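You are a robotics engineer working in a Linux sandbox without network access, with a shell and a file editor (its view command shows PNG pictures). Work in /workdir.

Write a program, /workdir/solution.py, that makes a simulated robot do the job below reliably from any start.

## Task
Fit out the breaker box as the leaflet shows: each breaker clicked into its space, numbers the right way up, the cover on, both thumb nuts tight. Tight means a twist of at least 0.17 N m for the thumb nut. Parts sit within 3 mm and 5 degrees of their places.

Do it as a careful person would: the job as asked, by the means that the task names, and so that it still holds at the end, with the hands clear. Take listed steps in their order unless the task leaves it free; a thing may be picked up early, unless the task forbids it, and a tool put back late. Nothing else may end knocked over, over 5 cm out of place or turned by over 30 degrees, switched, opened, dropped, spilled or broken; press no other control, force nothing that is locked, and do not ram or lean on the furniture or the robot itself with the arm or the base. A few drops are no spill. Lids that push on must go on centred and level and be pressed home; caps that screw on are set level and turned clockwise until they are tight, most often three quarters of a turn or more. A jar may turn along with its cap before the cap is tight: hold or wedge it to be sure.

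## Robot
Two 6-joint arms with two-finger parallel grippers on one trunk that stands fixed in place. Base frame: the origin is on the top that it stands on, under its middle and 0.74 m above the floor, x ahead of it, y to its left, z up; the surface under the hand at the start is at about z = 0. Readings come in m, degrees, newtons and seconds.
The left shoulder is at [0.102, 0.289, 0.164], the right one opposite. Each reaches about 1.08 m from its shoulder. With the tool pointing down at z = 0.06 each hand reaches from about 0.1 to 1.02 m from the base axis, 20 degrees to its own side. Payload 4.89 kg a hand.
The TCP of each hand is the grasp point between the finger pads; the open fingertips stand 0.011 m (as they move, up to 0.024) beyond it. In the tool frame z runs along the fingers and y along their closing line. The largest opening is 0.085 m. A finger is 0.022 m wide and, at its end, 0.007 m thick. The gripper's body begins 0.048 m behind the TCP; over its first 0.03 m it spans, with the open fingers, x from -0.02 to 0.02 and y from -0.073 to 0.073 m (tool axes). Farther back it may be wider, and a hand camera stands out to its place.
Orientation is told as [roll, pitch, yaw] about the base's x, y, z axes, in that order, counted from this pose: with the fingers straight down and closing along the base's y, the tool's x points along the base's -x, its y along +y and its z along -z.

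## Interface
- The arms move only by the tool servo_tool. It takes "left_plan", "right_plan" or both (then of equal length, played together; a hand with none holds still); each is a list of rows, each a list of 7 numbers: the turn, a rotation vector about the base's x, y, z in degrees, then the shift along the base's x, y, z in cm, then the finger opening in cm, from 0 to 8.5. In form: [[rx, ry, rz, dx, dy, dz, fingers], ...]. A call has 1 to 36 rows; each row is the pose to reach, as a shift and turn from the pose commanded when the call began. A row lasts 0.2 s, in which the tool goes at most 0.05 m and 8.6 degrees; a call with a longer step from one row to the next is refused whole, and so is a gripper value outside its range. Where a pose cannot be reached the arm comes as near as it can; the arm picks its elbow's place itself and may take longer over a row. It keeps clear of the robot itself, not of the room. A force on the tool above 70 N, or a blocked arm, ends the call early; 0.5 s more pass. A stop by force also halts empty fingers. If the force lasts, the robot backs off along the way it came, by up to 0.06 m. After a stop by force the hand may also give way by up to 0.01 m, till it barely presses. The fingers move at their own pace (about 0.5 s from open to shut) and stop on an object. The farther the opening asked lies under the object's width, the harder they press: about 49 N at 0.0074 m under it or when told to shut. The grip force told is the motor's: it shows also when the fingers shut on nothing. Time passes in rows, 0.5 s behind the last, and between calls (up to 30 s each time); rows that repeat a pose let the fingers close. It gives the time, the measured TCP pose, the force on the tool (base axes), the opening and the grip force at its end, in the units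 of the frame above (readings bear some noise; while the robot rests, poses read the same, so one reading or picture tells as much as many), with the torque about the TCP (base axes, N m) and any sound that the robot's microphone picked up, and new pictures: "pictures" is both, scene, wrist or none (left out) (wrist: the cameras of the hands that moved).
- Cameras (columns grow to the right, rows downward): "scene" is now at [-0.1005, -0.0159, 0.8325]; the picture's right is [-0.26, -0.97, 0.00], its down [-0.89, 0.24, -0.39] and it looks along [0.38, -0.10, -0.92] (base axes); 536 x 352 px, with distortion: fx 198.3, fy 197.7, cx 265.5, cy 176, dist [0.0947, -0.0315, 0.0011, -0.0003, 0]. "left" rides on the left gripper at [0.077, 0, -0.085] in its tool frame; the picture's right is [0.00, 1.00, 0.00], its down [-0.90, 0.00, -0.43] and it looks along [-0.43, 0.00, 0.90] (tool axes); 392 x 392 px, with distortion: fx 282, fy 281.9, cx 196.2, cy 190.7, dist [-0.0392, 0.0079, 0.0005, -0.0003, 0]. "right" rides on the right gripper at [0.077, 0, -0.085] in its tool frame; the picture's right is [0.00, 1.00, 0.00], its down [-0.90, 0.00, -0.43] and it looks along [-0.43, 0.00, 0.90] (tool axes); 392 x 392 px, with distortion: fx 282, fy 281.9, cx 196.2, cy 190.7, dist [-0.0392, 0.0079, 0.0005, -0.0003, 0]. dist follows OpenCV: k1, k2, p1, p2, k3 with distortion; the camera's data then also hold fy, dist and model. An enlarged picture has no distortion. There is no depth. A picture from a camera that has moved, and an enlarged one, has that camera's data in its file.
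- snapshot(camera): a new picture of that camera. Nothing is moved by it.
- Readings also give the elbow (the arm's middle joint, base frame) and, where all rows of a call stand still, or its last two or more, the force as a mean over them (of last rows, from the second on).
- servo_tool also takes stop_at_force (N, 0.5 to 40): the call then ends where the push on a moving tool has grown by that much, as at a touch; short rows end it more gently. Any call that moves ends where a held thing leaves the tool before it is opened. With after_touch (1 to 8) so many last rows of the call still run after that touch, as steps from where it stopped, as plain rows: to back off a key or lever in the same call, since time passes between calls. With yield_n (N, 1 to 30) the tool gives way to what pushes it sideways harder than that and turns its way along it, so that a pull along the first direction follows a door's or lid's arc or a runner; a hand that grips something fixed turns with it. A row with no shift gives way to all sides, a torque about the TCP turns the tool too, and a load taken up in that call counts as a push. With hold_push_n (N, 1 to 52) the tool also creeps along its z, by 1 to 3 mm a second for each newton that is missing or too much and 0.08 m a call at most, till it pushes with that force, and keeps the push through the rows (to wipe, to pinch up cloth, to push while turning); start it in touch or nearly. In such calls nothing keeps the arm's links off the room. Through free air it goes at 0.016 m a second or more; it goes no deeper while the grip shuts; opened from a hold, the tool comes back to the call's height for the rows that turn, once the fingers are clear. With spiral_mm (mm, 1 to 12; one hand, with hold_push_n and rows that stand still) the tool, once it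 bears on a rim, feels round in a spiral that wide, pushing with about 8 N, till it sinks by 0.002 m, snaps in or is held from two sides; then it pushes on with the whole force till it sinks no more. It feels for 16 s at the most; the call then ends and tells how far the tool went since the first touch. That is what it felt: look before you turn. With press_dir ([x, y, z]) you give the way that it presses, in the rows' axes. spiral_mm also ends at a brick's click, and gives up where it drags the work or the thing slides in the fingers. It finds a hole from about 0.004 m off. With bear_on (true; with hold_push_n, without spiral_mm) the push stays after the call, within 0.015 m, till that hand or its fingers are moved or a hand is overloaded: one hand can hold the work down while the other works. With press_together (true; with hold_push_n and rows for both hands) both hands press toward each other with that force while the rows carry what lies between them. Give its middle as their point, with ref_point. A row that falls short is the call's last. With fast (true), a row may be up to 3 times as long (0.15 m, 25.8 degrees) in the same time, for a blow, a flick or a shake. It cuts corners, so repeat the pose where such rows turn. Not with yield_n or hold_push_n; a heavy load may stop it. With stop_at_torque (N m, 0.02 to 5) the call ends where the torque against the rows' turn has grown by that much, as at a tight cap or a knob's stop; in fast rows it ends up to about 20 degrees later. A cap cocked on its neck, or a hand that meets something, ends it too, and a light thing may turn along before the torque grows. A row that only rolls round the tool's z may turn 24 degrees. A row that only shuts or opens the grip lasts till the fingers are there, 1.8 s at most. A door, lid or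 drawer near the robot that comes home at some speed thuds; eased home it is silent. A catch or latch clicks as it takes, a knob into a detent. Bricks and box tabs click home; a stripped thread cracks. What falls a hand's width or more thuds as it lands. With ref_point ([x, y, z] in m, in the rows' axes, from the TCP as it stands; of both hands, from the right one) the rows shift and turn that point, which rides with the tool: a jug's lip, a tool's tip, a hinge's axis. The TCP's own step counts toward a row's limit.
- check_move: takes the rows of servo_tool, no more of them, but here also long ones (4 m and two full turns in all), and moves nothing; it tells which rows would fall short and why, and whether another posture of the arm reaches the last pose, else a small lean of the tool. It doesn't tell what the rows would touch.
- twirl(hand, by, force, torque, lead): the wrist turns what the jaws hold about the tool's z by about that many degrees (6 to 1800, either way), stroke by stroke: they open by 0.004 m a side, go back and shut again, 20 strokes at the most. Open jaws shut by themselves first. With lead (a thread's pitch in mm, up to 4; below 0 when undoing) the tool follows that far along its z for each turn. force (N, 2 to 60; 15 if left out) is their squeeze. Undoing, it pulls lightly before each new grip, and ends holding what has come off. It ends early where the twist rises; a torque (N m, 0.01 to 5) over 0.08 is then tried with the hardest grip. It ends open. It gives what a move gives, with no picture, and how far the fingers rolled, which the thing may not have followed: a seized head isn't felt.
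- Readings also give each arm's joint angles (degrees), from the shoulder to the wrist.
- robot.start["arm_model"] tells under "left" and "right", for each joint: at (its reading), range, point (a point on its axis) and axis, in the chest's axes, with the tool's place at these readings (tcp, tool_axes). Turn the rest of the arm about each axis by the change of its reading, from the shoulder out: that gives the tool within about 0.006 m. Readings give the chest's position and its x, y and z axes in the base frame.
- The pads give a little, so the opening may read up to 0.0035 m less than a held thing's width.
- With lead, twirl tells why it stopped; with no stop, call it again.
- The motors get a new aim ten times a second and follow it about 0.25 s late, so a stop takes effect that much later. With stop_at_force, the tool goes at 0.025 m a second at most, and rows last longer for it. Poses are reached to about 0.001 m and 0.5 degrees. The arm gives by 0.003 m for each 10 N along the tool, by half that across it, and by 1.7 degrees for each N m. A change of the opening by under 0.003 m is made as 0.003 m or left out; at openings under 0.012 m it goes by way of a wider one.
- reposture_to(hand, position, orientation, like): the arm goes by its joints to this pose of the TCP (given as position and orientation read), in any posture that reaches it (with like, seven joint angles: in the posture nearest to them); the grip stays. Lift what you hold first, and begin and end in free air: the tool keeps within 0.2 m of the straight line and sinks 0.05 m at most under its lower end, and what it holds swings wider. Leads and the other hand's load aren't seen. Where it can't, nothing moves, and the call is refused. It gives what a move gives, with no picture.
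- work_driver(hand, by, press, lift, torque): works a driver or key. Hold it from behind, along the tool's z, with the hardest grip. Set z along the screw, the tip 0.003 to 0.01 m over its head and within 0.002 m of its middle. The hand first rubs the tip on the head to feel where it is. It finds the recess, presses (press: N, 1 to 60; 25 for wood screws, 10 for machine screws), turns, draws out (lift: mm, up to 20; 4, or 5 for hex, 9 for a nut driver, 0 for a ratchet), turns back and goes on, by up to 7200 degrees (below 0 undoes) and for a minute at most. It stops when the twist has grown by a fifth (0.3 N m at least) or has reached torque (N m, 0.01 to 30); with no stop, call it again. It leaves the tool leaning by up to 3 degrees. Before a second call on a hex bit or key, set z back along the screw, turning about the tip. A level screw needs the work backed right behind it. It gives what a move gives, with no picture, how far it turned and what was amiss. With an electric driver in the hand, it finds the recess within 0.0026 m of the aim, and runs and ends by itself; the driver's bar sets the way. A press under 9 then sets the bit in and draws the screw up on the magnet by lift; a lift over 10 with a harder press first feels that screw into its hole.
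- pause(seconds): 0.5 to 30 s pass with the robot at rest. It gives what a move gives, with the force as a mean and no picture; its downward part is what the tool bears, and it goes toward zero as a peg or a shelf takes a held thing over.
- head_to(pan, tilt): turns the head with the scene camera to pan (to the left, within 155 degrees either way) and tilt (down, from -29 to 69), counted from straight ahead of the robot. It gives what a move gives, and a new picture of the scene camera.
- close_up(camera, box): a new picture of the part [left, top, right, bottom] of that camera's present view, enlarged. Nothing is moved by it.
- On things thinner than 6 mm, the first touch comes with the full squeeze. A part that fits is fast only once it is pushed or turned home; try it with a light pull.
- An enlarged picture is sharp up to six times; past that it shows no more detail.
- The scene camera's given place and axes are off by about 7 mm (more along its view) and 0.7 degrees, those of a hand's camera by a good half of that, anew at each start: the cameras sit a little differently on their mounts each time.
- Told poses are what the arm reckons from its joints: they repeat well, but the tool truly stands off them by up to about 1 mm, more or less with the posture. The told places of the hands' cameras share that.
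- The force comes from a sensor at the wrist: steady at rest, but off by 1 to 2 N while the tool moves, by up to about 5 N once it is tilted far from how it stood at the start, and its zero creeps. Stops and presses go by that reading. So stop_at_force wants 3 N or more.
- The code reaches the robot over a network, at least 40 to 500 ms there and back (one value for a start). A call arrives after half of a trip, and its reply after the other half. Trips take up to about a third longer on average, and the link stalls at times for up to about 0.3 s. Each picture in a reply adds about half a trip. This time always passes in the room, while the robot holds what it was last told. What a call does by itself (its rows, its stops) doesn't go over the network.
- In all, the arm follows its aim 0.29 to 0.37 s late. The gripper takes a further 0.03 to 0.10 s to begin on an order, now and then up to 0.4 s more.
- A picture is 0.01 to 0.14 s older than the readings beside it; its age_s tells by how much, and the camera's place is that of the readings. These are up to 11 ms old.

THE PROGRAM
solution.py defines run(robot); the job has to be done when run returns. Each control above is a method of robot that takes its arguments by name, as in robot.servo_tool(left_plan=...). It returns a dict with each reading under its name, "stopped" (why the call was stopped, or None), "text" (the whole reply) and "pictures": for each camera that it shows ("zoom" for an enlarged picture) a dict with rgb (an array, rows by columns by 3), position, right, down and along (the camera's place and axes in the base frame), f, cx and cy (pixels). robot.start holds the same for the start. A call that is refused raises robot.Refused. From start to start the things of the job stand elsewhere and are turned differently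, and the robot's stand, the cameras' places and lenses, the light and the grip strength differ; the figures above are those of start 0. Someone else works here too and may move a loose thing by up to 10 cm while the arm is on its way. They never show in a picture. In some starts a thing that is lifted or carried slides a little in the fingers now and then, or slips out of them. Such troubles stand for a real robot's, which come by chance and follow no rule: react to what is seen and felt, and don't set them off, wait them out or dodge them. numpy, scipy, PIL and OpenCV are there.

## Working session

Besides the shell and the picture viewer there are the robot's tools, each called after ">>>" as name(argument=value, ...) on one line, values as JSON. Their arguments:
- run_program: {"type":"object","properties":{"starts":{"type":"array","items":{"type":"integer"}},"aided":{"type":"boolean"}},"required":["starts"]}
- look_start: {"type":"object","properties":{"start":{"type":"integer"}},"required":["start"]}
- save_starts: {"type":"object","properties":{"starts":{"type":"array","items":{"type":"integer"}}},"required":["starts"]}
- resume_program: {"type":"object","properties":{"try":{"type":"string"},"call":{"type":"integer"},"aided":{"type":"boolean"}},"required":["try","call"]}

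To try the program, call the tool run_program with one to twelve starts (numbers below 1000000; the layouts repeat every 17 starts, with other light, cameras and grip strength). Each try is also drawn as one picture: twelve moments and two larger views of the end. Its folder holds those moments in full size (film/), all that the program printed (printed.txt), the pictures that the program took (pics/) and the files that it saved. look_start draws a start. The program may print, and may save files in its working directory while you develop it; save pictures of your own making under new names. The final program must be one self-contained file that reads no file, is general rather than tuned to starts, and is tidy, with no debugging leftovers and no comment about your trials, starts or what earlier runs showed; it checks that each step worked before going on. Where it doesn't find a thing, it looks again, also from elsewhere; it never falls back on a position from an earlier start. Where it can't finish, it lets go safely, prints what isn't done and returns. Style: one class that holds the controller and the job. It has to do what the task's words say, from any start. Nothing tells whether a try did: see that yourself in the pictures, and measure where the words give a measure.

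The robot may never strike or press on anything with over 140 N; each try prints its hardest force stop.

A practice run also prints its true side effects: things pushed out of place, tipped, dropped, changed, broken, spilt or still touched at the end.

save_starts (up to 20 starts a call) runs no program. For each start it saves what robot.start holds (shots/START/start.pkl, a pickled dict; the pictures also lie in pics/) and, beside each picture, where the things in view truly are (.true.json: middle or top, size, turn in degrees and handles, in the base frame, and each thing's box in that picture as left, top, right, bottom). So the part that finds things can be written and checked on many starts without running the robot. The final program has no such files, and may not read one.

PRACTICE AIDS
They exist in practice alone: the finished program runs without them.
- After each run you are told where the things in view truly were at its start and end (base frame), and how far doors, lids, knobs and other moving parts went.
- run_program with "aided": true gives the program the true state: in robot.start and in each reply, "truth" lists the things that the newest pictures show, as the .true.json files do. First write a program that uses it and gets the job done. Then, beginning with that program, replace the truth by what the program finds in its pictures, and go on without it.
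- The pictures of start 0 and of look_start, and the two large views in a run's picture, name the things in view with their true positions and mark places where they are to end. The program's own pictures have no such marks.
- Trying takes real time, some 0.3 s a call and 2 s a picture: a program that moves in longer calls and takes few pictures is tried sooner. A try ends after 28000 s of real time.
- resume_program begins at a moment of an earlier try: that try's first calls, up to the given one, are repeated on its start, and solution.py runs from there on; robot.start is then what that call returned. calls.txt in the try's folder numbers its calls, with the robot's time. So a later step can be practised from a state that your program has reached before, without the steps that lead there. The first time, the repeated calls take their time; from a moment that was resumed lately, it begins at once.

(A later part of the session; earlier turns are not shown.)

```bash
cd /workdir; cat src/30_look.py src/40_fit.py
```

```text
    # ------------------------------------------------------------------ taking pictures

    def picture(self, camera, around=None):
        """A view from a hand's or the head's camera, enlarged to the given points if there are any."""
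        lens = self.robot.start["pictures"][camera.name]
        size = np.array(lens["rgb"].shape[1::-1])
        low, high = np.zeros(2), size
        if around is not None:
            whole = Record(camera=camera, holder=self.holder(camera), focal=lens["f"], centre=(lens["cx"], lens["cy"]))
            pixels = self.project(whole, around)[0]
            half = np.minimum(1, max((np.ptp(pixels, axis=0) / size).max(), 1 / 6)) * size / 2
            middle = np.clip((pixels.min(0) + pixels.max(0)) / 2, half, size - half)
            low, high = middle - half, middle + half
        shot = self.call("close_up", camera=camera.name, box=[round(v) for v in (*low, *high)])["pictures"]["zoom"]
        view = Record(camera=camera, holder=self.holder(camera), focal=shot["f"], centre=(shot["cx"], shot["cy"]),
                      rgb=shot["rgb"], robot=np.vstack([self.mast[:-1]] + [self.body(arm) for arm in self.arms
                                                                           if arm is not camera]))
        if camera is not self.head:
            fingers = self.gripper(float(self.reading(camera, "opening")))[:-1]
            view.robot = np.vstack([view.robot, self.links(camera, self.angles(camera))[1][:5],
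                                    self.placed(view.holder, fingers)])
        return self.develop(view)

    def develop(self, view):
        """Adds the picture's tones, for edges, and its colours as told from those of the wooden top."""
        rgb = cv2.GaussianBlur(view.rgb.astype(np.float32), (0, 0), 0.7)
        view.size = np.array(rgb.shape[1::-1])
        view.tone = np.sqrt(rgb + 6) @ np.array([[0.3, 1.2, -0.6], [0.45, 0, 1.2], [0.25, -1.2, -0.6]], np.float32)
        red, green, blue = np.log(rgb + 8).transpose(2, 0, 1)
        light, warm, yellow = (red + green + blue) / 3, red - blue, 2 * green - red - blue
        lit = light > np.log(60)
        if view.camera.wood is None:
            wood = lit & (abs(warm - np.percentile(warm[lit], 80)) < 0.12)
            view.camera.wood = [np.median(channel[wood]) for channel in (light, warm, yellow)]
        warm, yellow = warm - view.camera.wood[1], yellow - view.camera.wood[2]
        wood = lit & (abs(warm) < 0.1)
        light = light - (np.median(light[wood]) if wood.mean() > 0.1 else view.camera.wood[0])
        view.colours = np.dstack([0.6 * light, warm, 0.7 * yellow])
        grey = (-warm - 0.17) / 0.1
        tints = {"wood": (0.17 - abs(warm)) / 0.1, "grey": grey,
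                 "dark": np.maximum(np.minimum(grey, (-light - 0.25) / 0.2), (-light - 0.75) / 0.3),
                 "light": np.minimum((-warm - 0.12) / 0.1, (light + 0.6) / 0.25),
                 "red": (-yellow - 0.25) / 0.15, "yellow": np.minimum(yellow - 0.2, warm - 0.15) / 0.15,
                 "blue": (-warm - 0.6) / 0.15, "copper": (warm - 0.15) / 0.15,
                 "brass": np.minimum(yellow - 0.12, warm - 0.1) / 0.08}
        view.tints = np.clip(np.dstack([tints[name] for name in self.TINTS]), -1, 1)
        return view

    def holder(self, camera):
        """The pose of what carries a camera."""
        return self.head.pose if camera is self.head else self.tool(camera)

    def turn_head(self, pan, tilt):
        shot = self.call("head_to", pan=pan, tilt=tilt)["pictures"]["scene"]
        self.head.pose = np.eye(4)
        self.head.pose[:3] = np.column_stack([shot[key] for key in ("right", "down", "along", "position")])

    @staticmethod
    def eye(view):
        return view.holder @ view.camera.mount

    def project(self, view, points):
        """Pixels and depths of points in the base frame."""
        eye = self.eye(view)
        local = (points - eye[:3, 3]) @ eye[:3, :3]
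        depth = np.maximum(local[..., 2], 1e-3)
        return view.focal * local[..., :2] / depth[..., None] + view.centre, depth

    @staticmethod
    def sample(image, pixels):
        """An image's values between its pixels; zero outside."""
        grid = pixels.astype(np.float32).reshape(len(pixels), -1, 2)
        values = cv2.remap(image, grid, None, cv2.INTER_LINEAR)
        return values.reshape(pixels.shape[:-1] + image.shape[2:])

    @staticmethod
    def hidden(eye, points, solids, margin):
        """Which points have one of the solids, grown by the margin, between them and the eye."""
        turns = solids[:, 3:12].reshape(-1, 3, 3)
        start = (points[None] - solids[:, None, :3]) @ turns
        way = (eye - solids[:, None, :3]) @ turns - start + 1e-12
        half = (solids[:, 12:15] + solids[:, 15:] * [1, 1, 0.7] + margin)[:, None]
        near, far = (-np.sign(way) * half - start) / way, (np.sign(way) * half - start) / way
        miss = abs(start[..., 0] * way[..., 1] - start[..., 1] * way[..., 0]) / np.hypot(way[..., 0], way[..., 1])
        beside_round = (solids[:, 15:] > 0) & (miss > half[..., 0])
        return ((np.maximum(near.max(2), 0) < np.minimum(far.min(2), 1)) & ~beside_round).any(0)

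    def viewpoint(self, arm, target, distance, earlier, sight_angle=30, tool_angle=0):
        """The nearest free posture that shows the target, from another side than the earlier views."""
        now, obstacles, neighbour = self.angles(arm), self.obstacles(), self.parked_body(self.other(arm))
        choices = []
        for yaw, tilt in itertools.product(range(0, 360, 20), itertools.product((0, 25, -25), (-10, 3, 22), [0])):
            pose = self.frame(turn=(0, 0, yaw)) @ self.frame(turn=tilt) @ self.TOOL_DOWN
            eye = pose @ arm.mount
            sight = self.unit(eye[:3, :3] @ (0, -0.08, 1))
            pose[:3, 3] = target - distance * sight - eye[:3, 3]
            fresh = all(sight @ self.unit(target - self.eye(view)[:3, 3])
                        < np.cos(np.radians(sight_angle)) and self.apart(pose, view.holder)[1] > tool_angle
                        for view in earlier)
            angles = self.inverse(arm, pose) if fresh else None
            if angles is not None:
                lean = np.degrees(np.arccos(-sight[2]))
                choices.append((np.linalg.norm(angles - now) + abs(lean - 24) / 30, angles, sight))

        def clear(angles, sight):
            beam = self.capsule(target - 0.05 * sight, target - (distance - 0.05) * sight, 0.015)[None]
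            robot = np.vstack([self.mast, neighbour, self.links(arm, angles)[1][:5]])
            hand, own, _ = self.room(arm, angles, self.WIDE, obstacles, neighbour=neighbour)
            return hand > 0.025 and own > 0.015 and self.gap(beam, robot) > 0

        good = (angles for _, angles, sight in sorted(choices, key=lambda choice: choice[0]) if clear(angles, sight))
        return next((angles for angles in itertools.islice(good, 4) if self.route(arm, angles)), None)

    def look(self, arm, target, distance, count, **wishes):
        """Views of a point from as many sides as asked for and as can be had."""
        self.park(self.other(arm))
        views, arm.grip = [], self.WIDE
        for _ in range(count):
            angles = self.viewpoint(arm, np.array(target), distance, views, **wishes)
            if angles is not None:
                self.travel(arm, angles)
                views.append(self.picture(arm))
        return views

    # ------------------------------------------------------------------ fitting models to pictures

    def visible_marks(self, model, pose, view, others):
        """The model's marks that a view shows, each put on the side of its bevel that draws the edge."""
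        marks, eye = model.marks, self.eye(view)[:3, 3]
        points = self.carry(pose, marks[:, :3])
        toward = self.unit(eye - points) @ pose[:3, :3]
        first, second = (marks[:, 6:9] * toward).sum(1), (marks[:, 9:12] * toward).sum(1)
        pixels = self.project(view, points)[0]
        shown = (np.maximum(first, second) > 0.1) & (pixels > 4).all(1) & (pixels < view.size - 5).all(1)
        shown &= abs((marks[:, 3:6] * toward).sum(1)) < 0.93
        for solids, margin in ((self.placed(pose, model.solids), -0.0004), (others, 0.0005), (view.robot, 0.002)):
            shown[shown] = ~self.hidden(eye, points[shown], solids, margin)
        share = np.where(np.minimum(first, second) > 0.15, 0.5, (first > second) == (first + second > 0))[:, None]
        marks = marks.copy()
        marks[:, :3] -= marks[:, 12:13] * (share * marks[:, 6:9] + (1 - share) * marks[:, 9:12])
        return marks[shown]

    def match(self, marks, pose, view, reach):
        """For each mark: the nearest clear edge across it within reach, the way across, and its weight."""
        points = self.carry(pose, marks[:, :3])
        pixels, depth = self.project(view, points)
        along = self.unit(self.project(view, points + 1e-4 * marks[:, 3:6] @ pose[:3, :3].T)[0] - pixels)
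        across = along[:, ::-1] * [1, -1]
        span = max(2.0, reach * view.focal / np.median(depth))
        offsets = np.arange(-np.ceil(span) - 1, np.ceil(span) + 1.1, 0.5)
        grid = (pixels[:, None, None] + offsets[:, None, None] * across[:, None, None]
                + np.array([[-1.5], [0], [1.5]]) * along[:, None, None])
        tones = self.sample(view.tone, grid).mean(2)
        slopes = tones[:, 2:] - tones[:, :-2]
        strength = np.linalg.norm(slopes, axis=2)
        left, middle, right = strength[:, :-2], strength[:, 1:-1], strength[:, 2:]
        peaks = (middle >= left) & (middle > right) & (slopes[:, 1:-1, 0] * marks[:, 13:] >= 0)
        merit = peaks * middle / (middle + 0.2 * span) * np.exp(-(offsets[2:-2] / span) ** 2)
        best = (np.arange(len(marks)), merit.argmax(1))
        left, middle, right = left[best], middle[best], right[best]
        found = offsets[2:-2][best[1]] + 0.25 * (left - right) / np.minimum(left + right - 2 * middle, -1e-6)
        weight = peaks[best] * np.clip((middle - 0.08) / 0.25, 0, 1)
        return pixels + np.clip(found, -span - 1, span + 1)[:, None] * across, across, weight, span

    def fit(self, model, pose, views, spread, reaches, others=None, camera=None, axes=np.eye(3)):
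        """Moves a model onto the edges in the views; with a camera given, its mount is adjusted too.

        `spread` is how far off the pose may be: mm along and degrees about the given axes.
        Gives the pose, the share of its marks that lie on an edge, and how many marks were seen.
        """
        others = self.table if others is None else others
        pivot = model.marks[:, :3].mean(0)
        start = pose @ self.frame(pivot)
        basis = np.eye(12)
        basis[:3, :3] = basis[3:6, 3:6] = axes
        firmness = basis * np.r_[spread, [5, 5, 5, 0.7, 0.7, 0.7] if camera else [1e-6] * 6] ** -2.0 @ basis.T
        scale = np.tile(np.repeat([0.001, np.pi / 180], 3), 2)
        nominal = np.eye(4) if camera in (None, self.head) else self.CAMERA_MOUNT
        support, count = 0.0, 0
        for step, reach in enumerate(reaches):
            if step % 3 == 0:
                shown = [(view, self.visible_marks(model, pose, view, others)) for view in views]
                shown = [(view, marks) for view, marks in shown if len(marks)]
            matches = [self.match(marks, pose, view, reach / 1000) for view, marks in shown]
            for _ in range(3):
                centre = pose @ self.frame(pivot)
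                shift, turn = self.difference(start, centre)
                slip, twist = self.difference(np.eye(4), np.linalg.inv(nominal) @ (camera.mount if camera else nominal))
                normal = firmness.copy()
                pull = -firmness @ np.r_[shift * 1000, turn, slip * 1000, twist]
                support, count = 0.0, 0
                for (view, marks), (found, across, weight, span) in zip(shown, matches):
                    eye, points = self.eye(view), self.carry(pose, marks[:, :3])
                    local = (points - eye[:3, 3]) @ eye[:3, :3]
                    flat = local[:, :2] / local[:, 2:]
                    error = ((view.focal * flat + view.centre - found) * across).sum(1)
                    slope = np.column_stack([across, -(across * flat).sum(1)]) * view.focal / local[:, 2:]
                    push = slope @ eye[:3, :3].T
                    rows = np.hstack([push, self.cross(points - centre[:3, 3], push),
                                      (view.camera is camera) * np.hstack([-slope, self.cross(slope, local)])]) * scale
                    trust = weight / (1 + (error / max(0.6, span / 4)) ** 2)
                    normal += rows.T @ (rows * trust[:, None])
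                    pull -= rows.T @ (error * trust)
                    tolerance = np.maximum(1.0, 0.0007 * view.focal / local[:, 2])
                    support, count = support + (weight * (abs(error) < tolerance)).sum(), count + len(marks)
                change = np.linalg.solve(normal, pull)
                pose = (self.frame(centre[:3, 3] + change[:3] / 1000, change[3:6])
                        @ self.shifted(pose, -centre[:3, 3]))
                if camera:
                    camera.mount = camera.mount @ self.frame(change[6:9] / 1000, change[9:])
        return pose, support / max(count, 1), count

    def as_seen(self, model, pose, view, others):
        """A model of just the edges that a view shows clearly, each put exactly where it shows."""
        marks = self.visible_marks(model, pose, view, others)
        if len(marks):
            found, _, weight, _ = self.match(marks, pose, view, 0.001)
            pixels, depth = self.project(view, self.carry(pose, marks[:, :3]))
            shifts = (found - pixels) * depth[:, None] / view.focal
            marks[:, :3] += shifts @ self.eye(view)[:3, :2].T @ pose[:3, :3]
            marks[:, 12] = 0
            marks = marks[(weight > 0.5) & (np.linalg.norm(shifts, axis=1) < 0.001)]
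        return Record(solids=model.solids[:0], marks=marks) if len(marks) > 25 else model

    def evidence(self, view, known, blur):
        """Maps of a view's colours and edge directions, blank where the robot or a known thing is in the way."""
        eye = self.eye(view)
        pixels = np.dstack(np.meshgrid(*(np.arange(1, size, 3) for size in view.size)))
        rays = np.dstack([(pixels - view.centre) / view.focal, np.ones(pixels.shape[:2])]) @ eye[:3, :3].T
        ground = (eye[:3, 3] + rays * (0.012 - eye[2, 3]) / np.minimum(rays[..., 2:], -0.05)).reshape(-1, 3)
        covered = self.hidden(eye[:3, 3], ground, np.vstack([view.robot, known]), 0.001).reshape(pixels.shape[:2])
        clear = cv2.resize((~covered).astype(np.float32), tuple(view.size))[..., None]
        width = blur * view.focal / eye[2, 3]
        smooth = cv2.GaussianBlur(view.colours, (0, 0), max(0.5, width / 3))
        down, right = np.gradient(smooth, axis=(0, 1))
        twice = np.dstack([(right ** 2 - down ** 2).sum(2), 2 * (right * down).sum(2)])
        edges = twice / (np.linalg.norm(twice, axis=2, keepdims=True) + (0.1 / max(2.0, width)) ** 2)
        edges = cv2.GaussianBlur(edges, (0, 0), width / 1.5) * (0.3 + 0.7 * clear)
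        return [np.pad(chart.transpose(2, 0, 1), ((0, 0), (1, 1), (1, 1))).astype(np.float32, order="C")
                for chart in (view.tints * clear, edges)]

    def rate(self, model, poses, view, maps, marks=None):
        """How well each of many poses agrees with a view's colours or, given marks, with its edges."""
        rows = (model.spots if marks is None else marks).astype(np.float32).T
        into = np.tensordot(np.linalg.inv(self.eye(view))[:3], poses, (1, 1)).astype(np.float32)
        turns, shifts = np.ascontiguousarray(into[..., :3]), into[..., 3:]
        x, y, z = turns @ rows[:3] + shifts
        z = np.maximum(z, 1e-3)
        x, y = x / z, y / z
        u, v = (np.clip(flat * np.float32(view.focal) + np.float32(centre + 1.5), 0, int(size) + 1).astype(np.int32)
                for flat, centre, size in zip((x, y), view.centre, view.size))
        pixels, toward = v * maps[0].shape[2] + u, -self.unit((turns * shifts).sum(0))
        if marks is None:
            weight = np.maximum(toward @ rows[3:6], 0) * rows[7]
            value = maps[0].take(pixels + rows[6].astype(np.int32) * maps[0][0].size)
        else:
            weight = np.maximum(toward @ rows[6:9], toward @ rows[9:12]).clip(0, 0.6)
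            right, down, ahead = turns @ rows[3:6]
            x, y = right - x * ahead, down - y * ahead
            value = ((maps[1][0].take(pixels) * (y * y - x * x) - 2 * maps[1][1].take(pixels) * x * y)
                     / (x * x + y * y + 1e-9))
        return np.einsum("ij,ij->i", value, weight) / (weight.sum(1) + 1e-6)

    def total(self, model, poses, views, maps, marks=None):
        return np.concatenate([sum(self.rate(model, part, *seen, marks) for seen in zip(views, maps))
                               for part in np.array_split(poses, len(poses) // 500 + 1)])

    def search(self, model, views, maps, area, turns, step):
        """Poses of a model, turned in the given ways, in an area (x0, x1, y0, y1), best first."""
        def spread(turns, cells):
            poses = np.tile(np.array(turns), (len(cells), 1, 1, 1))
            poses[:, :, :2, 3] += cells[:, None]
            return poses.reshape(-1, 4, 4)

        cells = np.dstack(np.meshgrid(np.arange(*area[:2], step), np.arange(*area[2:], step))).reshape(-1, 2)
        if len(cells) * len(turns) > 200000:
            promise = self.total(model, spread(turns[::len(turns) // 8 + 1], cells), views, maps)
            cells = cells[np.argsort(-promise.reshape(len(cells), -1).max(1))[:200000 // len(turns)]]
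        poses = spread(turns, cells)
        scores = self.total(model, poses, views, maps)
        best, marks = np.argsort(-scores)[:16000], model.marks[::max(1, len(model.marks) // 110)]
        return poses[best][np.argsort(-scores[best] - 1.5 * self.total(model, poses[best], views, maps, marks))]

    def heights(self, corner, cells, step):
        """A map of how high the known things stand, in square cells from a corner on."""
        solids = np.vstack([self.obstacles()[1:], *self.uneven])
        ground = np.dstack(np.meshgrid(*(np.arange(count) * step for count in cells), indexing="ij")) + corner
        above = [self.hidden(np.array([*corner, 1000]), np.insert(ground.reshape(-1, 2), 2, z, axis=1),
                             solids[solids[:, 2] < 0.3], 0.0005) for z in np.arange(0.0025, 0.1, 0.005)]
        return 0.005 * np.sum(above, axis=0).reshape(cells)

    def tumbles(self, model, count):
        """Random turns of a fallen thing; many have an edge or a face level."""
        angles = self.random.uniform(0, 360, (count, 3))
        angles[:, 1] = np.degrees(np.arccos(self.random.uniform(np.cos(np.radians(model.tips)), 1, count)))
        angles = np.where(self.random.uniform(size=(count, 3)) < (0.6, 0.4, 0), 90 * np.round(angles / 90), angles)
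        return Rotation.from_euler("zxz", angles, degrees=True).as_matrix()

    @staticmethod
    def varied(scores, places, count):
        """The numbers of the best scores, with no more than a small share from any one patch of the table."""
        patches = np.round(places[:, :2] / 0.04) @ (1, 1000)
        order = np.lexsort((-scores, patches))
        crowded = np.arange(len(order)) - np.searchsorted(patches[order], patches[order]) > count / 20
        return order[np.lexsort((-scores[order], crowded))[:count]]

    def search_fallen(self, model, views, maps, area):
        """Poses of a model that lies anyhow on whatever is in an area, best first: random ones, then refined."""
        def poses_of(turns, middles):
            poses = np.tile(np.eye(4), (len(turns), 1, 1))
            poses[:, :3, :3], poses[:, :3, 3] = turns, middles - turns @ model.middle
            return poses

        def score(poses):
            return self.total(model, poses, views, maps) + 3 * self.total(model, poses, views, maps, marks)

        marks, tumbles, kept = model.marks[::len(model.marks) // 70 + 1], self.tumbles(model, 40000), []
        low, high = np.array(area[::2]), np.array(area[1::2])
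        relief = self.heights(low - 0.16, tuple(((high - low + 0.33) / 0.005).astype(int)), 0.005)
        feet = (marks[::2, :3] - model.middle) @ np.swapaxes(tumbles, 1, 2)
        strides = np.array([relief.shape[1], 1])
        footprints = np.round(0.8 * feet[..., :2] / 0.005).astype(int) @ strides
        places = self.random.uniform(low, high, (len(tumbles), 2))
        for _ in range(24):
            cells = np.round((places - low + 0.16) / 0.005).astype(int) @ strides
            middles = np.column_stack([places, (relief.take(cells[:, None] + footprints) - feet[..., 2]).max(1)])
            poses = poses_of(tumbles, middles)
            likely = self.varied(self.total(model, poses, views, maps), places, 8000)
            best = likely[self.varied(score(poses[likely]), places[likely], 150)]
            kept.append((tumbles[best], middles[best]))
            places = np.vstack([places[best].repeat(100, 0), self.random.uniform(low, high, (25000, 2))])
            places = self.random.permutation(np.clip(self.random.normal(places, 0.01), low, high))
        turns, middles = map(np.concatenate, zip(*kept))
        for width in (1, 0.7, 0.5, 0.35, 0.25, 0.2):
            steps = self.random.normal(0, width, (len(turns), 50, 6)) * (np.arange(50) > 0)[:, None]
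            reach = min(0.25, 0.01 / np.linalg.norm(marks[:, :3] - model.middle, axis=1).mean())
            turns = Rotation.from_rotvec(reach * steps[..., 3:].reshape(-1, 3)).as_matrix() @ turns.repeat(50, 0)
            middles = (middles[:, None] + model.step * steps[..., :3]).reshape(-1, 3)
            scores = score(poses_of(turns, middles)).reshape(-1, 50)
            order = self.varied(scores.max(1), middles[::50], int(0.65 * len(scores)))
            best = 50 * order + scores.argmax(1)[order]
            turns, middles = turns[best], middles[best]
        return poses_of(turns, middles)
```

```bash
cd /workdir; sed -n 290,415p src/10_core.py
```

```text
            arm.aim, poses = poses[count - 1], poses[count:]
            distance, angle = self.apart(arm.aim, self.tool(arm))
            short = "out of reach" in reply["text"] and (distance > 0.003 or angle > 2)
            if reply["stopped"] or short:
                arm.aim = self.tool(arm)
            if arm.load:
                self.check_grip(arm, "left the tool" in (reply["stopped"] or ""))
            if reply["stopped"]:
                return True
            if short:
                raise RuntimeError(f"the {arm.name} arm fell short of its aim")
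        return False

    def reaches(self, arm, *stops):
        """Whether the robot itself holds that the tool can go along straight lines to these poses."""
        poses = [pose for ends in zip((arm.aim, *stops), stops) for pose in self.line(*ends, 0.02)]
        return "fall short" not in self.call("check_move", **self.plan_rows(arm, poses))["text"]

    def line(self, start, goal, step):
        shift, turn = self.difference(start, goal)
        count = int(max(np.linalg.norm(shift) / step, np.linalg.norm(turn) / self.ROW_TURN)) + 1
        rotation = self.shifted(start, -start[:3, 3])
        return [self.frame(start[:3, 3] + shift * part, turn * part) @ rotation
                for part in np.arange(1, count + 1) / count]

    def slide(self, arm, goal, step=0.03, **options):
        """Moves the tool along a straight line."""
        return self.play(arm, self.line(arm.aim, goal, step) + [goal], **options)

    def set_grip(self, arm, opening):
        arm.grip = min(self.WIDE, max(0.0, opening))
        self.play(arm, [arm.aim] * 2)

    def sweep(self, arm, start, goal):
        """Postures along a straight joint move, each no more than a row from the one before."""
        count = int(np.degrees(abs(goal - start).max()) / self.ROW_TURN) + 1
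        while True:
            postures = np.linspace(start, goal, count + 1)
            poses = [self.forward(arm, angles)[0] for angles in postures]
            excess = (np.array([self.apart(*pair) for pair in zip(poses, poses[1:])])
                      / (self.ROW_STEP, self.ROW_TURN)).max()
            if excess <= 1:
                return list(zip(postures[1:], poses[1:]))
            count = int(count * excess) + 1

    def inland(self, point):
        """How far a point lies within the known part of the table."""
        return ((np.repeat(point[:2], 2) - self.surface) * [1, -1, 1, -1]).min()

    def route(self, arm, goal, over_table=False):
        """Postures to pass on a free way to the goal posture, or None."""
        obstacles, neighbour = self.obstacles(), self.body(self.other(arm))
        held = self.placed(arm.load.pose, arm.load.thing.model.solids) if arm.load else None
        opening = float(self.reading(arm, "opening")) if arm.load else arm.grip
        start = self.angles(arm)

        def gaps(angles):
            inland = self.inland(self.forward(arm, angles)[0][:3, 3]) + 0.03 if over_table else 1
            return np.array([*self.room(arm, angles, opening, obstacles, held, neighbour), inland])

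        def free(first, second):
            needed = np.minimum(self.TRAVEL_GAPS, np.minimum(gaps(first), gaps(second)) - 0.002)
            postures = np.linspace(first, second, int(np.degrees(abs(second - first).max()) / 3) + 3)[1:-1]
            return all((gaps(angles) >= needed).all() for angles in self.random.permutation(postures))

        def moved(angles, shift):
            return self.inverse(arm, self.shifted(self.forward(arm, angles)[0], shift))

        def roomy(angles):
            return angles is not None and (gaps(angles) >= least).all()

        def length(way):
            places = np.array([self.forward(arm, angles)[0][:3, 3] for angles in way])
            steps = np.linalg.norm(np.diff(places, axis=0), axis=1) + 0.15 * abs(np.diff(way, axis=0)).max(1)
            return steps.sum() + (3 * places[:, 2].max() if arm.load else 0)

        def ways():
            for up, down in itertools.product((0, 0.025, 0.05, 0.09), repeat=2):
                yield [moved(start, (0, 0, up))] * (up > 0) + [moved(goal, (0, 0, down))] * (down > 0)

        def detours(width):
            for _ in range(1200 if arm.load else 300):
                first, last = (moved(end, (0, 0, self.random.choice((0, 0.03, 0.06)) * width)) for end in (start, goal))
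                share = np.clip(self.random.uniform(0.2, 0.8) + self.random.normal(0, 0.05 * width, 6), 0, 1)
                if first is not None and last is not None:
                    middle = first + share * (last - first)
                    middle[5] = first[5] + self.random.uniform() * (last[5] - first[5])
                    if width > 1 and self.random.uniform() < 0.5:
                        middle[1:5] = self.parking(arm)[1:5]
                    yield [first, moved(middle, self.random.normal(0, (0.09, 0.09, 0.015 * width))), last]

        least = np.clip(np.minimum(gaps(start), gaps(goal)) - 0.002, (0.001, 0.001, 0.001, -1), self.TRAVEL_GAPS)
        for choices in (itertools.chain(ways(), detours(1)), detours(3)):
            whole = [[start, *stops, goal] for stops in choices if all(angles is not None for angles in stops)]
            for way in sorted(whole, key=length):
                way = way[:1] + [second for first, second in zip(way, way[1:]) if abs(second - first).max() > 1e-4]
                if all(map(roomy, way[1:-1])) and all(map(free, way, way[1:])):
                    return way
        return self.explore(arm, start, goal, roomy, free)

    def explore(self, arm, start, goal, roomy, free):
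        """Grows free ways from both ends toward random postures till two can be joined, then cuts the corners."""
        trees = [[start]], [[goal]]
        for turn in range(1000):
            aim = self.random.normal(start + self.random.uniform(0, 1, 6) * (goal - start), 0.45)
            branch = min(trees[turn % 2], key=lambda way: np.linalg.norm(way[-1] - aim))
            stride = self.random.uniform(0.1, 0.5) * self.unit(aim - branch[-1])
            pose = self.forward(arm, branch[-1] + stride)[0]
            step = self.inverse(arm, pose) if pose[2, 2] < -0.2 and pose[2, 3] < 0.4 else None
            if not roomy(step) or not free(branch[-1], step):
                continue
            trees[turn % 2].append(branch + [step])
            other = min(trees[1 - turn % 2], key=lambda way: np.linalg.norm(way[-1] - step))
            if free(step, other[-1]):
                stops = other + [step] + branch[::-1] if turn % 2 else branch + [step] + other[::-1]
                way = [stops.pop(0)]
                while stops:
                    skip = next((k for k in range(len(stops) - 1, 0, -1) if free(way[-1], stops[k])), 0)
                    way, stops = way + [stops[skip]], stops[skip + 1:]
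                return way
        return None

    def travel(self, arm, goal):
        """Takes the arm through free air to a posture, a load over the table if it can. The other arm parks first."""
        if goal is None:
            raise RuntimeError(f"the {arm.name} arm doesn't reach there")
```

```bash
cd /workdir; cat src/50_find.py
```

```text
    # ------------------------------------------------------------------ finding the things

    def middle(self, thing):
        return self.carry(thing.pose, thing.model.middle)

    def lowest(self, model, pose):
        return self.carry(pose, model.marks[:, :3])[:, 2].min()

    def forget(self, *things):
        self.things = [thing for thing in self.things if not any(thing is other for other in things)]

    def loose(self, *kinds):
        """The known parts that are neither fitted nor held."""
        return [thing for thing in self.things if thing.kind in (kinds or self.PARTS) and thing.seat is None
                and not any(arm.load and arm.load.thing is thing for arm in self.arms)]

    def missing(self, kinds):
        """The parts of these kinds whose whereabouts aren't known."""
        return [kind for kind in dict.fromkeys(kinds)
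                for _ in range(self.PARTS.get(kind, 1) - sum(thing.kind == kind for thing in self.things))]

    def distinct(self, model, poses, count):
        """The first poses of a ranked list that differ from one another."""
        middles, left, chosen = poses[:, :3, :3] @ model.middle + poses[:, :3, 3], np.ones(len(poses), bool), []
        while left.any() and len(chosen) < count:
            first = left.argmax()
            chosen.append(poses[first])
            alike = poses[:, :3, 2] @ poses[first, :3, 2] > 0.94
            if model is not self.models["nut"]:
                alike &= abs(poses[:, :3, 1] @ poses[first, :3, 1]) > 0.94
            left &= ~(alike & (np.linalg.norm(middles - middles[first], axis=1) < 2.5 * model.step))
        return chosen

    def level(self, model, pose):
        """The nearest pose that has one of the model's faces flat, turned about the model's middle."""
        axis = abs(pose[2, :3]).argmax()
        turn = Rotation.align_vectors([0, 0, 1], pose[:3, axis] * np.sign(pose[2, axis]))[0].as_rotvec(degrees=True)
        middle = self.carry(pose, model.middle)
        return self.frame(middle, turn) @ self.shifted(pose, -middle)

    def settled(self, model, pose):
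        """A fitted pose put right: what is nearly level is level, and nothing lies under the table's top."""
        if self.apart(pose, self.level(model, pose))[1] < model.flat:
            pose = self.level(model, pose)
        return self.shifted(pose, (0, 0, max(0.0, -self.lowest(model, pose))))

    def detect(self, kinds, views, area, fallen=False):
        """Adds the best things of the listed kinds that the views show in an area, none inside another."""
        known, found, added = self.obstacles(), [], []
        for kind in sorted(set(kinds)):
            model = self.models[kind]
            maps = [self.evidence(view, known, model.step) for view in views]
            turns = [self.frame(turn=(0, 0, yaw)) @ rest for rest in model.rests for yaw in model.yaws]
            poses = self.search(model, views, maps, area, turns, model.step)
            guesses = [(pose, model.spread) for pose in self.distinct(model, poses, 3 + 4 * kinds.count(kind))]
            if fallen:
                levers = [self.placed(thing.pose, thing.model.solids[-1:]) for thing in self.things
                          if thing.kind in self.BREAKERS]
                maps = [self.evidence(view, np.vstack([self.table, *levers]), model.step) for view in views]
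                poses = self.search_fallen(model, views, maps, area)
                guesses += [(pose, (6, 6, 6, 10, 10, 10)) for pose in self.distinct(model, poses, 20)]
            for pose, spread in guesses:
                reaches = model.step * np.array([1100, 900, 700, 500, 350, 300])
                pose, support, count = self.fit(model, pose, views, spread, reaches, known)
                if count > 0.2 * len(model.marks) and (support > 0.5 or not fallen):
                    colour = np.average([self.rate(model, pose[None], *seen)[0] for seen in zip(views, maps)], weights=[
                        1 + len(self.visible_marks(model, pose, view, known)) for view in views])
                    found.append((min(support + colour, 3 * support), kind, self.settled(model, pose)))
        wanted = list(kinds)
        for merit, kind, pose in sorted(found, key=lambda entry: -entry[0]):
            model = self.models[kind]
            solids, middle = self.placed(pose, model.solids), self.carry(pose, model.middle)
            taken = any(np.linalg.norm(self.middle(thing) - middle) < 0.018 for thing in self.loose())
            sunk = self.gap(solids, self.obstacles()[1:]) < -0.008 * merit
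            if kind in wanted and merit > 1.15 and not taken and not sunk:
                wanted.remove(kind)
                added.append(self.add(kind, pose))
                added[-1].merit = merit
        return added

    def overview(self, area, height=0.0):
        """A view of an area from the head, with both arms out of the way."""
        for arm in self.arms:
            self.park(arm)
        return self.picture(self.head, np.array(list(itertools.product(area[:2], area[2:], (0, height)))))

    def nearer_arm(self, point):
        return self.arms[int(point[1] < 0)]

    @staticmethod
    def around(point, reach):
        return np.repeat(point[:2], 2) + reach * np.array([-1, 1, -1, 1])

    def find_near(self, kinds, point):
        """Looks for missing parts, however they may lie, round a point: with the head and from three sides."""
        area, point = self.around(point, 0.16), point * [1, 1, 0]
        views = [self.overview(area, 0.08)] + self.look(self.nearer_arm(point), point, 0.335, 3)
        self.detect(self.missing(kinds), views, area, fallen=True)

    def find(self, kinds):
        """Looks for the missing parts of these kinds all over the table, first with the head alone."""
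        first = "left" if kinds[0] in self.BREAKERS else "right"
        for area in sorted(self.AREAS.values(), key=lambda area: area is not self.AREAS[first]):
            if self.missing(kinds):
                views = [self.overview(area)]
                guesses = self.detect(self.missing(kinds), views, area)
                if sum(thing.kind in self.BREAKERS for thing in guesses) > 1:
                    points = np.array([self.middle(thing) for thing in guesses])
                    centre = (points.min(0) + points.max(0)) / 2
                    views += self.look(self.nearer_arm(centre), centre, 0.38, 3)
                    self.forget(*guesses)
                    for _ in range(2):
                        self.detect(self.missing(kinds), views, area)

    def search_order(self, start):
        """Where to look for a missing part, in turn: everywhere with the head (None), then round these points."""
        grid = np.array(list(itertools.product((0.02, 0.28, 0.54), np.linspace(-0.52, 0.52, 5), [0])))
        return [None, *sorted([self.box.pose[:3, 3], *grid], key=lambda point: np.linalg.norm(point - start))]

    def search_on(self, kind):
        """Takes the next step in the search for a part."""
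        if not self.unsearched:
            raise LookupError(f"no {kind} is to be seen")
        point = self.unsearched.pop(0)
        if point is None:
            self.find([kind])
        else:
            self.find_near([kind], point)

    def refit(self, thing, views, least=0.1):
        """Fits a part anew to close views. Tells whether they confirm it; None if they show too little of it."""
        model, others = thing.model, self.obstacles(thing)
        pose, support, count = self.fit(model, thing.pose, views, model.spread, (6, 5, 4, 3, 2, 1.5), others)
        if count < least * len(model.marks) * len(views):
            return None
        pose, support, _ = max((self.fit(model, guess, views, model.spread, (2, 1.5, 1.2), others)
                                for guess in (pose, pose @ model.twin)), key=lambda result: result[1])
        if support < 0.5:
            return False
        thing.pose, thing.sure = self.settled(model, pose), True
        return True

    def close_views(self, arm, thing):
        size = np.linalg.norm(thing.model.solids[:, 12:14], axis=1).max()
        views = self.look(arm, self.middle(thing), 0.17 + 1.1 * size, 2)
        if not views:
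            raise RuntimeError(f"the {arm.name} hand can't get a view of the {thing.kind}")
        return views

    def inspect(self, arm, thing):
        """Looks at a part and what lies around it from close by, and seeks anew what isn't where it was."""
        centre, views = self.middle(thing), self.close_views(arm, thing)
        nearby = [other for other in self.loose() if np.linalg.norm(self.middle(other) - centre) < 0.15]
        verdicts = [(other, self.refit(other, views, 0.1 if other is thing else 0.25)) for other in nearby]
        gone = [other for other, verdict in verdicts if verdict is False or (verdict is None and other is thing)]
        self.forget(*gone)
        found = self.detect([other.kind for other in gone], views, self.around(centre, 0.13))
        if len(found) < sum(other.sure for other in gone):
            self.lost = centre
        thing.inspected = arm

    # ------------------------------------------------------------------ keeping track of the box

    def fitted(self):
        return [thing for thing in self.things if thing.seat is not None]

    def assembly(self):
        """The box with all that has been fitted, as one model, and the solids of everything else."""
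        parts = [(np.eye(4), self.box.model)] + [(thing.seat, thing.model) for thing in self.fitted()]
        held = [self.placed(self.tool(arm) @ arm.load.pose, arm.load.thing.model.solids)
                for arm in self.arms if arm.load]
        return self.joined(parts), np.vstack([self.obstacles(self.box, *self.fitted()), *held])

    def move_box(self, pose):
        self.box.pose = pose
        for thing in self.fitted():
            thing.pose = pose @ thing.seat

    def seek_box(self, views, reach, turn):
        """The best rough pose of the box within some distance and degrees of where it was."""
        model, others = self.assembly()
        maps = [self.evidence(view, others, 0.008) for view in views]
        level = self.shifted(self.box.pose, self.box.pose[:3, 3] * [-1, -1, 0])
        turns = [self.frame(turn=(0, 0, yaw)) @ level for yaw in range(-turn, turn + 1, 2)]
        return self.search(model, views, maps, self.around(self.box.pose[:3, 3], reach), turns, 0.003 + reach / 40)[0]

    def calibrate(self, arm):
        """Measures the box and the mount of a hand's camera together, from views all round."""
        def measure(guess):
            arm.mount = self.CAMERA_MOUNT.copy()
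            pose, support, _ = self.fit(self.box.model, guess, views, (15, 15, 3, 0.3, 0.3, 3),
                                        (11, 9, 7, 5, 4, 3, 2, 1.5, 1.5), camera=arm)
            return support, pose, arm.mount

        views = self.look(arm, self.box.pose[:3, 3] + [0, 0, 0.02], 0.29, 5, sight_angle=15, tool_angle=55)
        if len(views) < 3:
            return False
        guesses = [self.seek_box(some, 0.025, 4) for some in (views, views[-1:])]
        support, pose, mount = max((measure(guess @ self.frame(turn=(0, 0, yaw)))
                                    for guess in guesses for yaw in (0, 180)), key=lambda result: result[0])
        arm.mount = mount if support > 0.6 else self.CAMERA_MOUNT.copy()
        if support > 0.6:
            self.move_box(self.frame(pose[:3, 3], (0, 0, np.degrees(np.arctan2(pose[1, 0], pose[0, 0])))))
        return support > 0.6

    def calibrate_head(self, rough):
        """Corrects the head camera's pose by the box, which it saw at a rough pose and the hands have measured."""
        view = self.overview(self.AREAS["middle"])
        eye = self.eye(view)
        seen, true = (self.unit(pose[:3, 3] - eye[:3, 3]) @ eye[:3, :3] for pose in (rough, self.box.pose))
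        self.head.mount = self.frame(turn=np.degrees(self.cross(seen, true)))
        if self.fit(self.box.model, self.box.pose, [view], [0.01] * 6, (6, 5, 4, 3, 2, 2), camera=self.head)[1] < 0.7:
            self.head.mount = np.eye(4)

    def check_box(self, views):
        """Brings the box's pose up to date from views of a hand. Tells whether they show it."""
        model, others = self.assembly()
        best = self.fit(model, self.box.pose, views, (2, 2, 0.02, 0.002, 0.002, 1), (3, 2, 1.5, 1.2), others)
        if best[1] < 0.55:
            best = max(best, self.fit(model, self.seek_box(views, 0.11, 40), views, (8, 8, 0.02, 0.002, 0.002, 3),
                                      (8, 6, 4, 3, 2, 1.5, 1.2), others), key=lambda result: result[1])
        self.box_known = best[1] > 0.45
        if self.box_known:
            self.move_box(best[0])
        return self.box_known

    def find_box(self):
        """Finds the box again, with the head and then from close by."""
        centre = self.seek_box([self.overview(self.AREAS["middle"])], 0.13, 44)[:3, 3]
        if not self.check_box(self.look(self.nearer_arm(centre), centre, 0.3, 2)):
            raise RuntimeError("the box isn't in sight")

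    def survey(self):
        """Finds the leaflet, the box and the parts, and calibrates the cameras."""
        for arm in self.arms:
            if not self.parked(arm):
                self.draw_in(arm)
        for (pan, tilt), name in itertools.product(((0, 66), (0, 60), (15, 63)), ("middle", "left", "right")):
            self.turn_head(pan, tilt)
            self.forget(*self.things)
            self.detect(["leaflet"], [self.overview((0.3, 0.7, -0.35, 0.35), 0.3)], (0.3, 0.65, -0.3, 0.3))
            for self.box in self.detect(["box"], [self.overview(self.AREAS[name])], self.AREAS[name]):
                rough = self.box.pose
                if all(self.calibrate(arm) for arm in self.arms[::-1]):
                    self.calibrate_head(rough)
                    self.find(["cover", "nut"])
                    self.find(self.BREAKERS)
                    return self.map_table()
        raise LookupError("the box wasn't found")

    def map_table(self):
        """Notes how far the table surely reaches, and where the boards under the parts make it uneven."""
        points = np.vstack([self.carry(thing.pose, thing.model.marks[:, :3]) for thing in self.things]
                           + [arm.base + [0, 0.06 * np.sign(arm.base[1]), 0] for arm in self.arms])
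        self.surface = np.column_stack([points.min(0), points.max(0)])[:2].ravel() + [0.04, -0.01, 0.04, -0.04]
        if self.loose(*self.BREAKERS):
            points = np.vstack([self.carry(thing.pose, thing.model.marks[:, :3])
                                for thing in self.loose(*self.BREAKERS)]) * 1000
            low, high = points.min(0) - 10, points.max(0) + 10
            self.uneven.append(self.blocks([(low[0], high[0], low[1], high[1], 0, 9)]))
        for cover in self.loose("cover"):
            floor = self.shifted(cover.pose, (0, 0, -cover.pose[2, 3]))
            rack = self.blocks([(-110, 110, -147, 88, 0, 9), (-72, -58, -80, 80, 0, 21), (58, 72, -80, 80, 0, 21)])
            self.furniture = np.vstack([self.furniture, self.placed(floor, rack)])
```

```bash
cd /workdir; cat src/60_grasp.py
```

```text
    # ------------------------------------------------------------------ planning grasps

    def grasp(self, tip, lean, spin, width, cost, home=False):
        """A way to hold a thing: the tool's pose in its frame, from the place of the fingertips (mm).

        The tool comes from above, spun about its own axis and then leant by a rotation vector.
        With a `home` grasp the thing can be put into its place.
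        """
        pose = (self.frame(np.array(tip) / 1000, lean) @ self.frame(turn=(0, 0, spin)) @ self.TOOL_DOWN
                @ self.frame((0, 0, -self.fingertip(width / 1000))))
        return Record(pose=pose, width=width / 1000, cost=cost, home=home)

    def breaker_grasps(self, half):
        """By the ends of the nose or of the body, or by the sides; never on the toggle."""
        grasps = []
        for spin, lean in itertools.product((0, 180), np.arange(-180, 180, 7.5)):
            sine, cosine = np.sin(np.radians(lean)), np.cos(np.radians(lean))
            depth = np.sign(lean) * max(5 - half + 11 * abs(cosine), -9)
            if abs(lean) <= 120:
                grasps += [self.grasp((depth, 0, 47 + 11 * abs(sine)), (0, lean, 0), spin, 44,
                                      0.6 * abs(sine), lean == 0),
                           self.grasp((depth, 0, 27 - 7 * cosine), (0, lean, 0), spin, 76, 0.1)]
            grasps += [self.grasp((0, -back * sine, 26 + back * cosine), (lean, 0, 0), spin + 90, 2 * half,
                                  0.4 + back / 50) for back in (0, 15)]
        return grasps

    def cover_grasps(self):
        return [self.grasp((x, 0, 2.8), (0, 0, 0), spin, 3, 0, True) for x in (-123.5, 123.5) for spin in (90, 270)]

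    def nut_grasps(self):
        """Across the knurl: from above, or aslant with a corner of the pads so that they stay off the table."""
        grasps = []
        for spin in range(0, 360, 15):
            grasps.append(self.grasp((0, 0, 4.5), (0, 0, 0), spin, 25, 0, True))
            spun = self.frame(turn=(0, 0, spin))
            for lean, aside in itertools.product(range(-165, 181, 15), (-9, 0, 9)):
                axis = lean * spun[:3, 1]
                tip = self.carry(self.frame((0, 0, 11), axis) @ spun, np.array([aside, 0, -1.8]))
                grasps.append(self.grasp(tip, axis, spin, 25, 0.3 + abs(aside) / 30))
        return grasps

    def pinches(self, thing):
        """Further grasps for a thing that lies awkwardly: some part of the pads on any two opposite faces."""
        model, obstacles, choices = thing.model, self.obstacles(thing), []
        pad = np.array(list(itertools.product(range(-10, 11, 2), [0], range(1, 20, 2))))
        for number in self.random.integers(len(model.handles), size=20000):
            centre, turn, half = map(np.array, model.handles[number])
            tip, lean = self.random.uniform(-9 - half, 9 + half) * [1, 0, 1], (0, self.random.uniform(-180, 180), 0)
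            points, handle = self.carry(self.frame(tip, lean), pad), self.frame(centre / 1000, turn)
            touched = points[(abs(points) <= half).all(1)] / 1000
            share = len(touched) / min(70, half[0] * half[2])
            grasp = self.grasp(tip, lean, 0, 2 * half[1], 0)
            pose = handle @ grasp.pose
            if share < 0.25 or (thing.pose @ pose)[2, 2] > -0.35:
                continue
            gap = self.gap(self.placed(thing.pose @ pose, self.gripper(grasp.width + 0.008)), obstacles, 0.006)
            if gap > 0.002 and self.gap(self.placed(pose, self.gripper(grasp.width + 0.003)), model.solids) > 0.0005:
                lever = np.linalg.norm(self.carry(handle, touched.mean(0)) - model.middle)
                choices.append((1 - min(share, 1) + 10 * lever, gap, pose, grasp.width))
        return [Record(pose=pose @ self.frame(turn=(0, 0, spin)), width=width, cost=cost, home=False)
                for cost, _, pose, width in sorted(choices, key=lambda choice: choice[0] - 75 * choice[1])[:200]
                for spin in (0, 180)]

    def lift(self, arm, thing, tool, grasp, obstacles):
        """How high a thing can be lifted once it is gripped, with the posture there; None if it can't."""
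        neighbour, held = self.parked_body(self.other(arm)), self.placed(np.linalg.inv(grasp.pose), thing.model.solids)
        for height in (self.HOVER, 0.03):
            above = self.inverse(arm, self.shifted(tool, (0, 0, height)))
            if above is not None and abs(above - self.inverse(arm, tool)).max() < 1:
                hand, own, _ = self.room(arm, above, grasp.width, obstacles, neighbour=neighbour)
                load = self.room(arm, above, grasp.width, self.table, held, neighbour)[2]
                if min(hand, load) > 0.002 and own > self.SELF_GAP:
                    return Record(height=height, above=above, tight=own)
        return None

    def access(self, arm, thing, pose, grasp, obstacles):
        """How the open hand gets to a thing at a pose, along its z, and upward with it; None if it can't."""
        tool, width = pose @ grasp.pose, grasp.width
        if tool[2, 2] > -0.35:
            return None
        postures = [self.inverse(arm, tool @ self.frame((0, 0, -back))) for back in (0, 0.02, self.HOVER)]
        strikes = sum((np.array(self.apart(tool, failed)) < (0.015, 20)).all() for failed in arm.failed)
        if strikes > 1 or any(angles is None for angles in postures) or np.ptp(postures, axis=0).max() > 1:
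            return None
        neighbour = self.parked_body(self.other(arm))
        for spare in (0.016, 0.008):
            opening, least, tight = min(self.WIDE, width + spare), 0.008, 0.015
            for angles, span in zip(postures + postures[:1], (opening, opening, opening, width)):
                hand, own, _ = self.room(arm, angles, span, obstacles, neighbour=neighbour)
                least, tight = min(least, hand), min(tight, own)
                if tight < self.SELF_GAP:
                    return None
                if least < 0.002:
                    break
            else:
                way = self.lift(arm, thing, tool, grasp, obstacles)
                if way:
                    way.opening, way.hover = opening, postures[2]
                    way.cost = (0.6 - 75 * min(least, (opening - width) / 2) + 12 * (0.015 - min(tight, way.tight))
                                + 12 * (self.HOVER - way.height) + 0.3 * strikes)
                return way
        return None

    def holds(self, arm, thing, pose, grasps):
        """Those of the grasps by which an arm can take a thing at a pose, best first, each with its access."""
        obstacles, now, choices = self.obstacles(thing), self.angles(arm), []
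        for grasp in grasps:
            way = self.access(arm, thing, pose, grasp, obstacles)
            if way:
                effort = 0.03 * np.linalg.norm(way.hover - now) + 0.5 * (1 + (pose @ grasp.pose)[2, 2])
                choices.append((grasp.cost + way.cost + effort, grasp, way))
        return [choice[1:] for choice in sorted(choices, key=lambda choice: choice[0])]

    def direct(self, arm, thing, pose, seats):
        """The easiest grasp that takes a thing from a pose to one of its seats, with that seat; or None."""
        obstacles, choices = self.obstacles(thing, *self.fitted()), []
        holds = self.holds(arm, thing, pose, [grasp for grasp in thing.model.grasps if grasp.home])
        for (order, seat), (grasp, way) in itertools.product(enumerate(seats), holds):
            angles = self.inverse(arm, self.box.pose @ seat @ grasp.pose)
            if angles is not None:
                wish = {"cover": order, "nut": abs(angles[5])}.get(thing.kind, 0)
                choices.append((way.cost + 0.1 * abs(angles - way.above).max() + wish, grasp, seat))
        for _, grasp, seat in sorted(choices, key=lambda choice: choice[0]):
            if self.access(arm, thing, self.box.pose @ seat, grasp, obstacles):
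                return grasp, seat
        return None

    def free_spots(self, thing):
        """Some points on the bare table, the roomiest and nearest first, where a thing can be set down."""
        solids = np.vstack([self.obstacles(thing)[1:], self.mast, *(self.parked_body(arm)[:1] for arm in self.arms),
                            *self.uneven])
        spots, size = [], np.linalg.norm(thing.model.solids[:, 12:14], axis=1).max()
        for x, y in itertools.product(np.arange(*self.surface[:2], 0.02), np.arange(*self.surface[2:], 0.02)):
            space = self.gap(self.capsule((x, y, 0), (x, y, 0.1), size)[None], solids, 0.05)
            if space > 0.012:
                space += self.gap(self.capsule((x, y, 0.24), (x, y, 0.3), 0.15)[None], solids, 0.05)
                space += 0.75 * min(0.07, self.inland((x, y)))
                spots.append((np.linalg.norm(self.middle(thing)[:2] - (x, y)) - 4 * space, x, y))
        chosen = []
        for _, x, y in sorted(spots):
            if all(np.hypot(x - other[0], y - other[1]) > 0.05 for other in chosen):
                chosen.append((x, y, 0))
        return chosen[:4]

    def set_downs(self, arm, thing, pose, holds, rest, spots):
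        """Yields grasps with poses on free spots, resting in the given way, that an arm can bring a thing to."""
        obstacles, choices = self.obstacles(thing), []
        for grasp, way in holds:
            lean = 1 + (rest @ grasp.pose)[2, 2]
            for (order, spot), yaw in itertools.product(enumerate(spots), range(0, 360, 30)) if lean < 0.65 else ():
                place = self.frame(spot, (0, 0, yaw)) @ rest
                angles = self.inverse(arm, place @ grasp.pose)
                if angles is not None:
                    cost = grasp.cost + way.cost + (lean + (pose @ grasp.pose)[2, 2]) / 2
                    choices.append((cost + 0.05 * order + 0.08 * np.linalg.norm(angles - way.hover), grasp, place))
        for _, grasp, place in sorted(choices, key=lambda choice: choice[0])[:800]:
            way = self.access(arm, thing, self.shifted(place, self.TOUCH_DOWN), grasp, obstacles)
            if way and way.cost < 0.35:
                yield grasp, place

    def rests(self, thing):
        """The thing at the origin, lying on each of its faces in turn; first on the one that is nearest to below."""
        model, poses = thing.model, []
        for up in sorted(model.faces, key=lambda up: -thing.pose[2, :3] @ up):
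            pose = self.frame(turn=Rotation.align_vectors([0, 0, 1], up)[0].as_rotvec(degrees=True))
            poses.append(self.shifted(pose, [*-self.carry(pose, model.middle)[:2], -self.lowest(model, pose)]))
        return poses

    def plan(self, things, seats):
        """The next move toward seating one of some like parts: to its seat, upright, or to where there is room."""
        pairs = sorted(itertools.product(self.arms, things), key=lambda pair: (
            pair[1].failures, pair[0] is not self.nearer_arm(self.middle(pair[1])), pair[1].inspected is None))
        for arm, thing in pairs:
            level = thing.pose[2, 2] > 0.96 or thing.kind == "cover"
            found = self.direct(arm, thing, thing.pose, seats) if level else None
            if found:
                return Record(arm=arm, thing=thing, grasp=found[0], seat=found[1], place=None)
        for arm, thing, grasps, rests, useful in self.side_steps(pairs, seats):
            holds = self.holds(arm, thing, thing.pose, grasps)
            spots = self.free_spots(thing) if holds else []
            for rest in rests:
                for grasp, place in itertools.islice(self.set_downs(arm, thing, thing.pose, holds, rest, spots), 12):
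                    if useful is None or useful(thing, place):
                        return Record(arm=arm, thing=thing, grasp=grasp, seat=None, place=place)
        return None

    def side_steps(self, pairs, seats):
        """Yields the moves to try when no part can go straight to its seat, each with a test of where it may end.

        A part is stood upright, or laid where it can be stood up; a neighbour is moved; a part is taken anyhow.
        """
        def seatable(thing, pose):
            return any(self.direct(arm, thing, pose, seats) for arm in self.arms)

        def raisable(thing, pose):
            arm, spot = self.nearer_arm(pose[:3, 3]), self.carry(pose, thing.model.middle) * [1, 1, 0]
            holds = self.holds(arm, thing, pose, thing.model.grasps)
            return any(self.set_downs(arm, thing, pose, holds, np.eye(4), [spot]))

        def distance(other):
            return min(np.linalg.norm(self.middle(other) - self.middle(thing)) for _, thing in pairs)

        for arm, thing in pairs:
            yield arm, thing, thing.model.grasps, [np.eye(4)], seatable
        for arm, thing in pairs:
            yield arm, thing, thing.model.grasps, [rest for rest in self.rests(thing) if rest[2, 2] < 0.9], raisable
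        for other, arm in itertools.product(sorted(self.loose(*self.BREAKERS), key=distance), self.arms):
            if 0 < distance(other) < 0.17 and not other.moved:
                yield arm, other, other.model.grasps, [np.eye(4), *self.rests(other)], None
        for arm, thing in pairs:
            yield arm, thing, thing.model.grasps + self.pinches(thing), [np.eye(4), *self.rests(thing)], None
```

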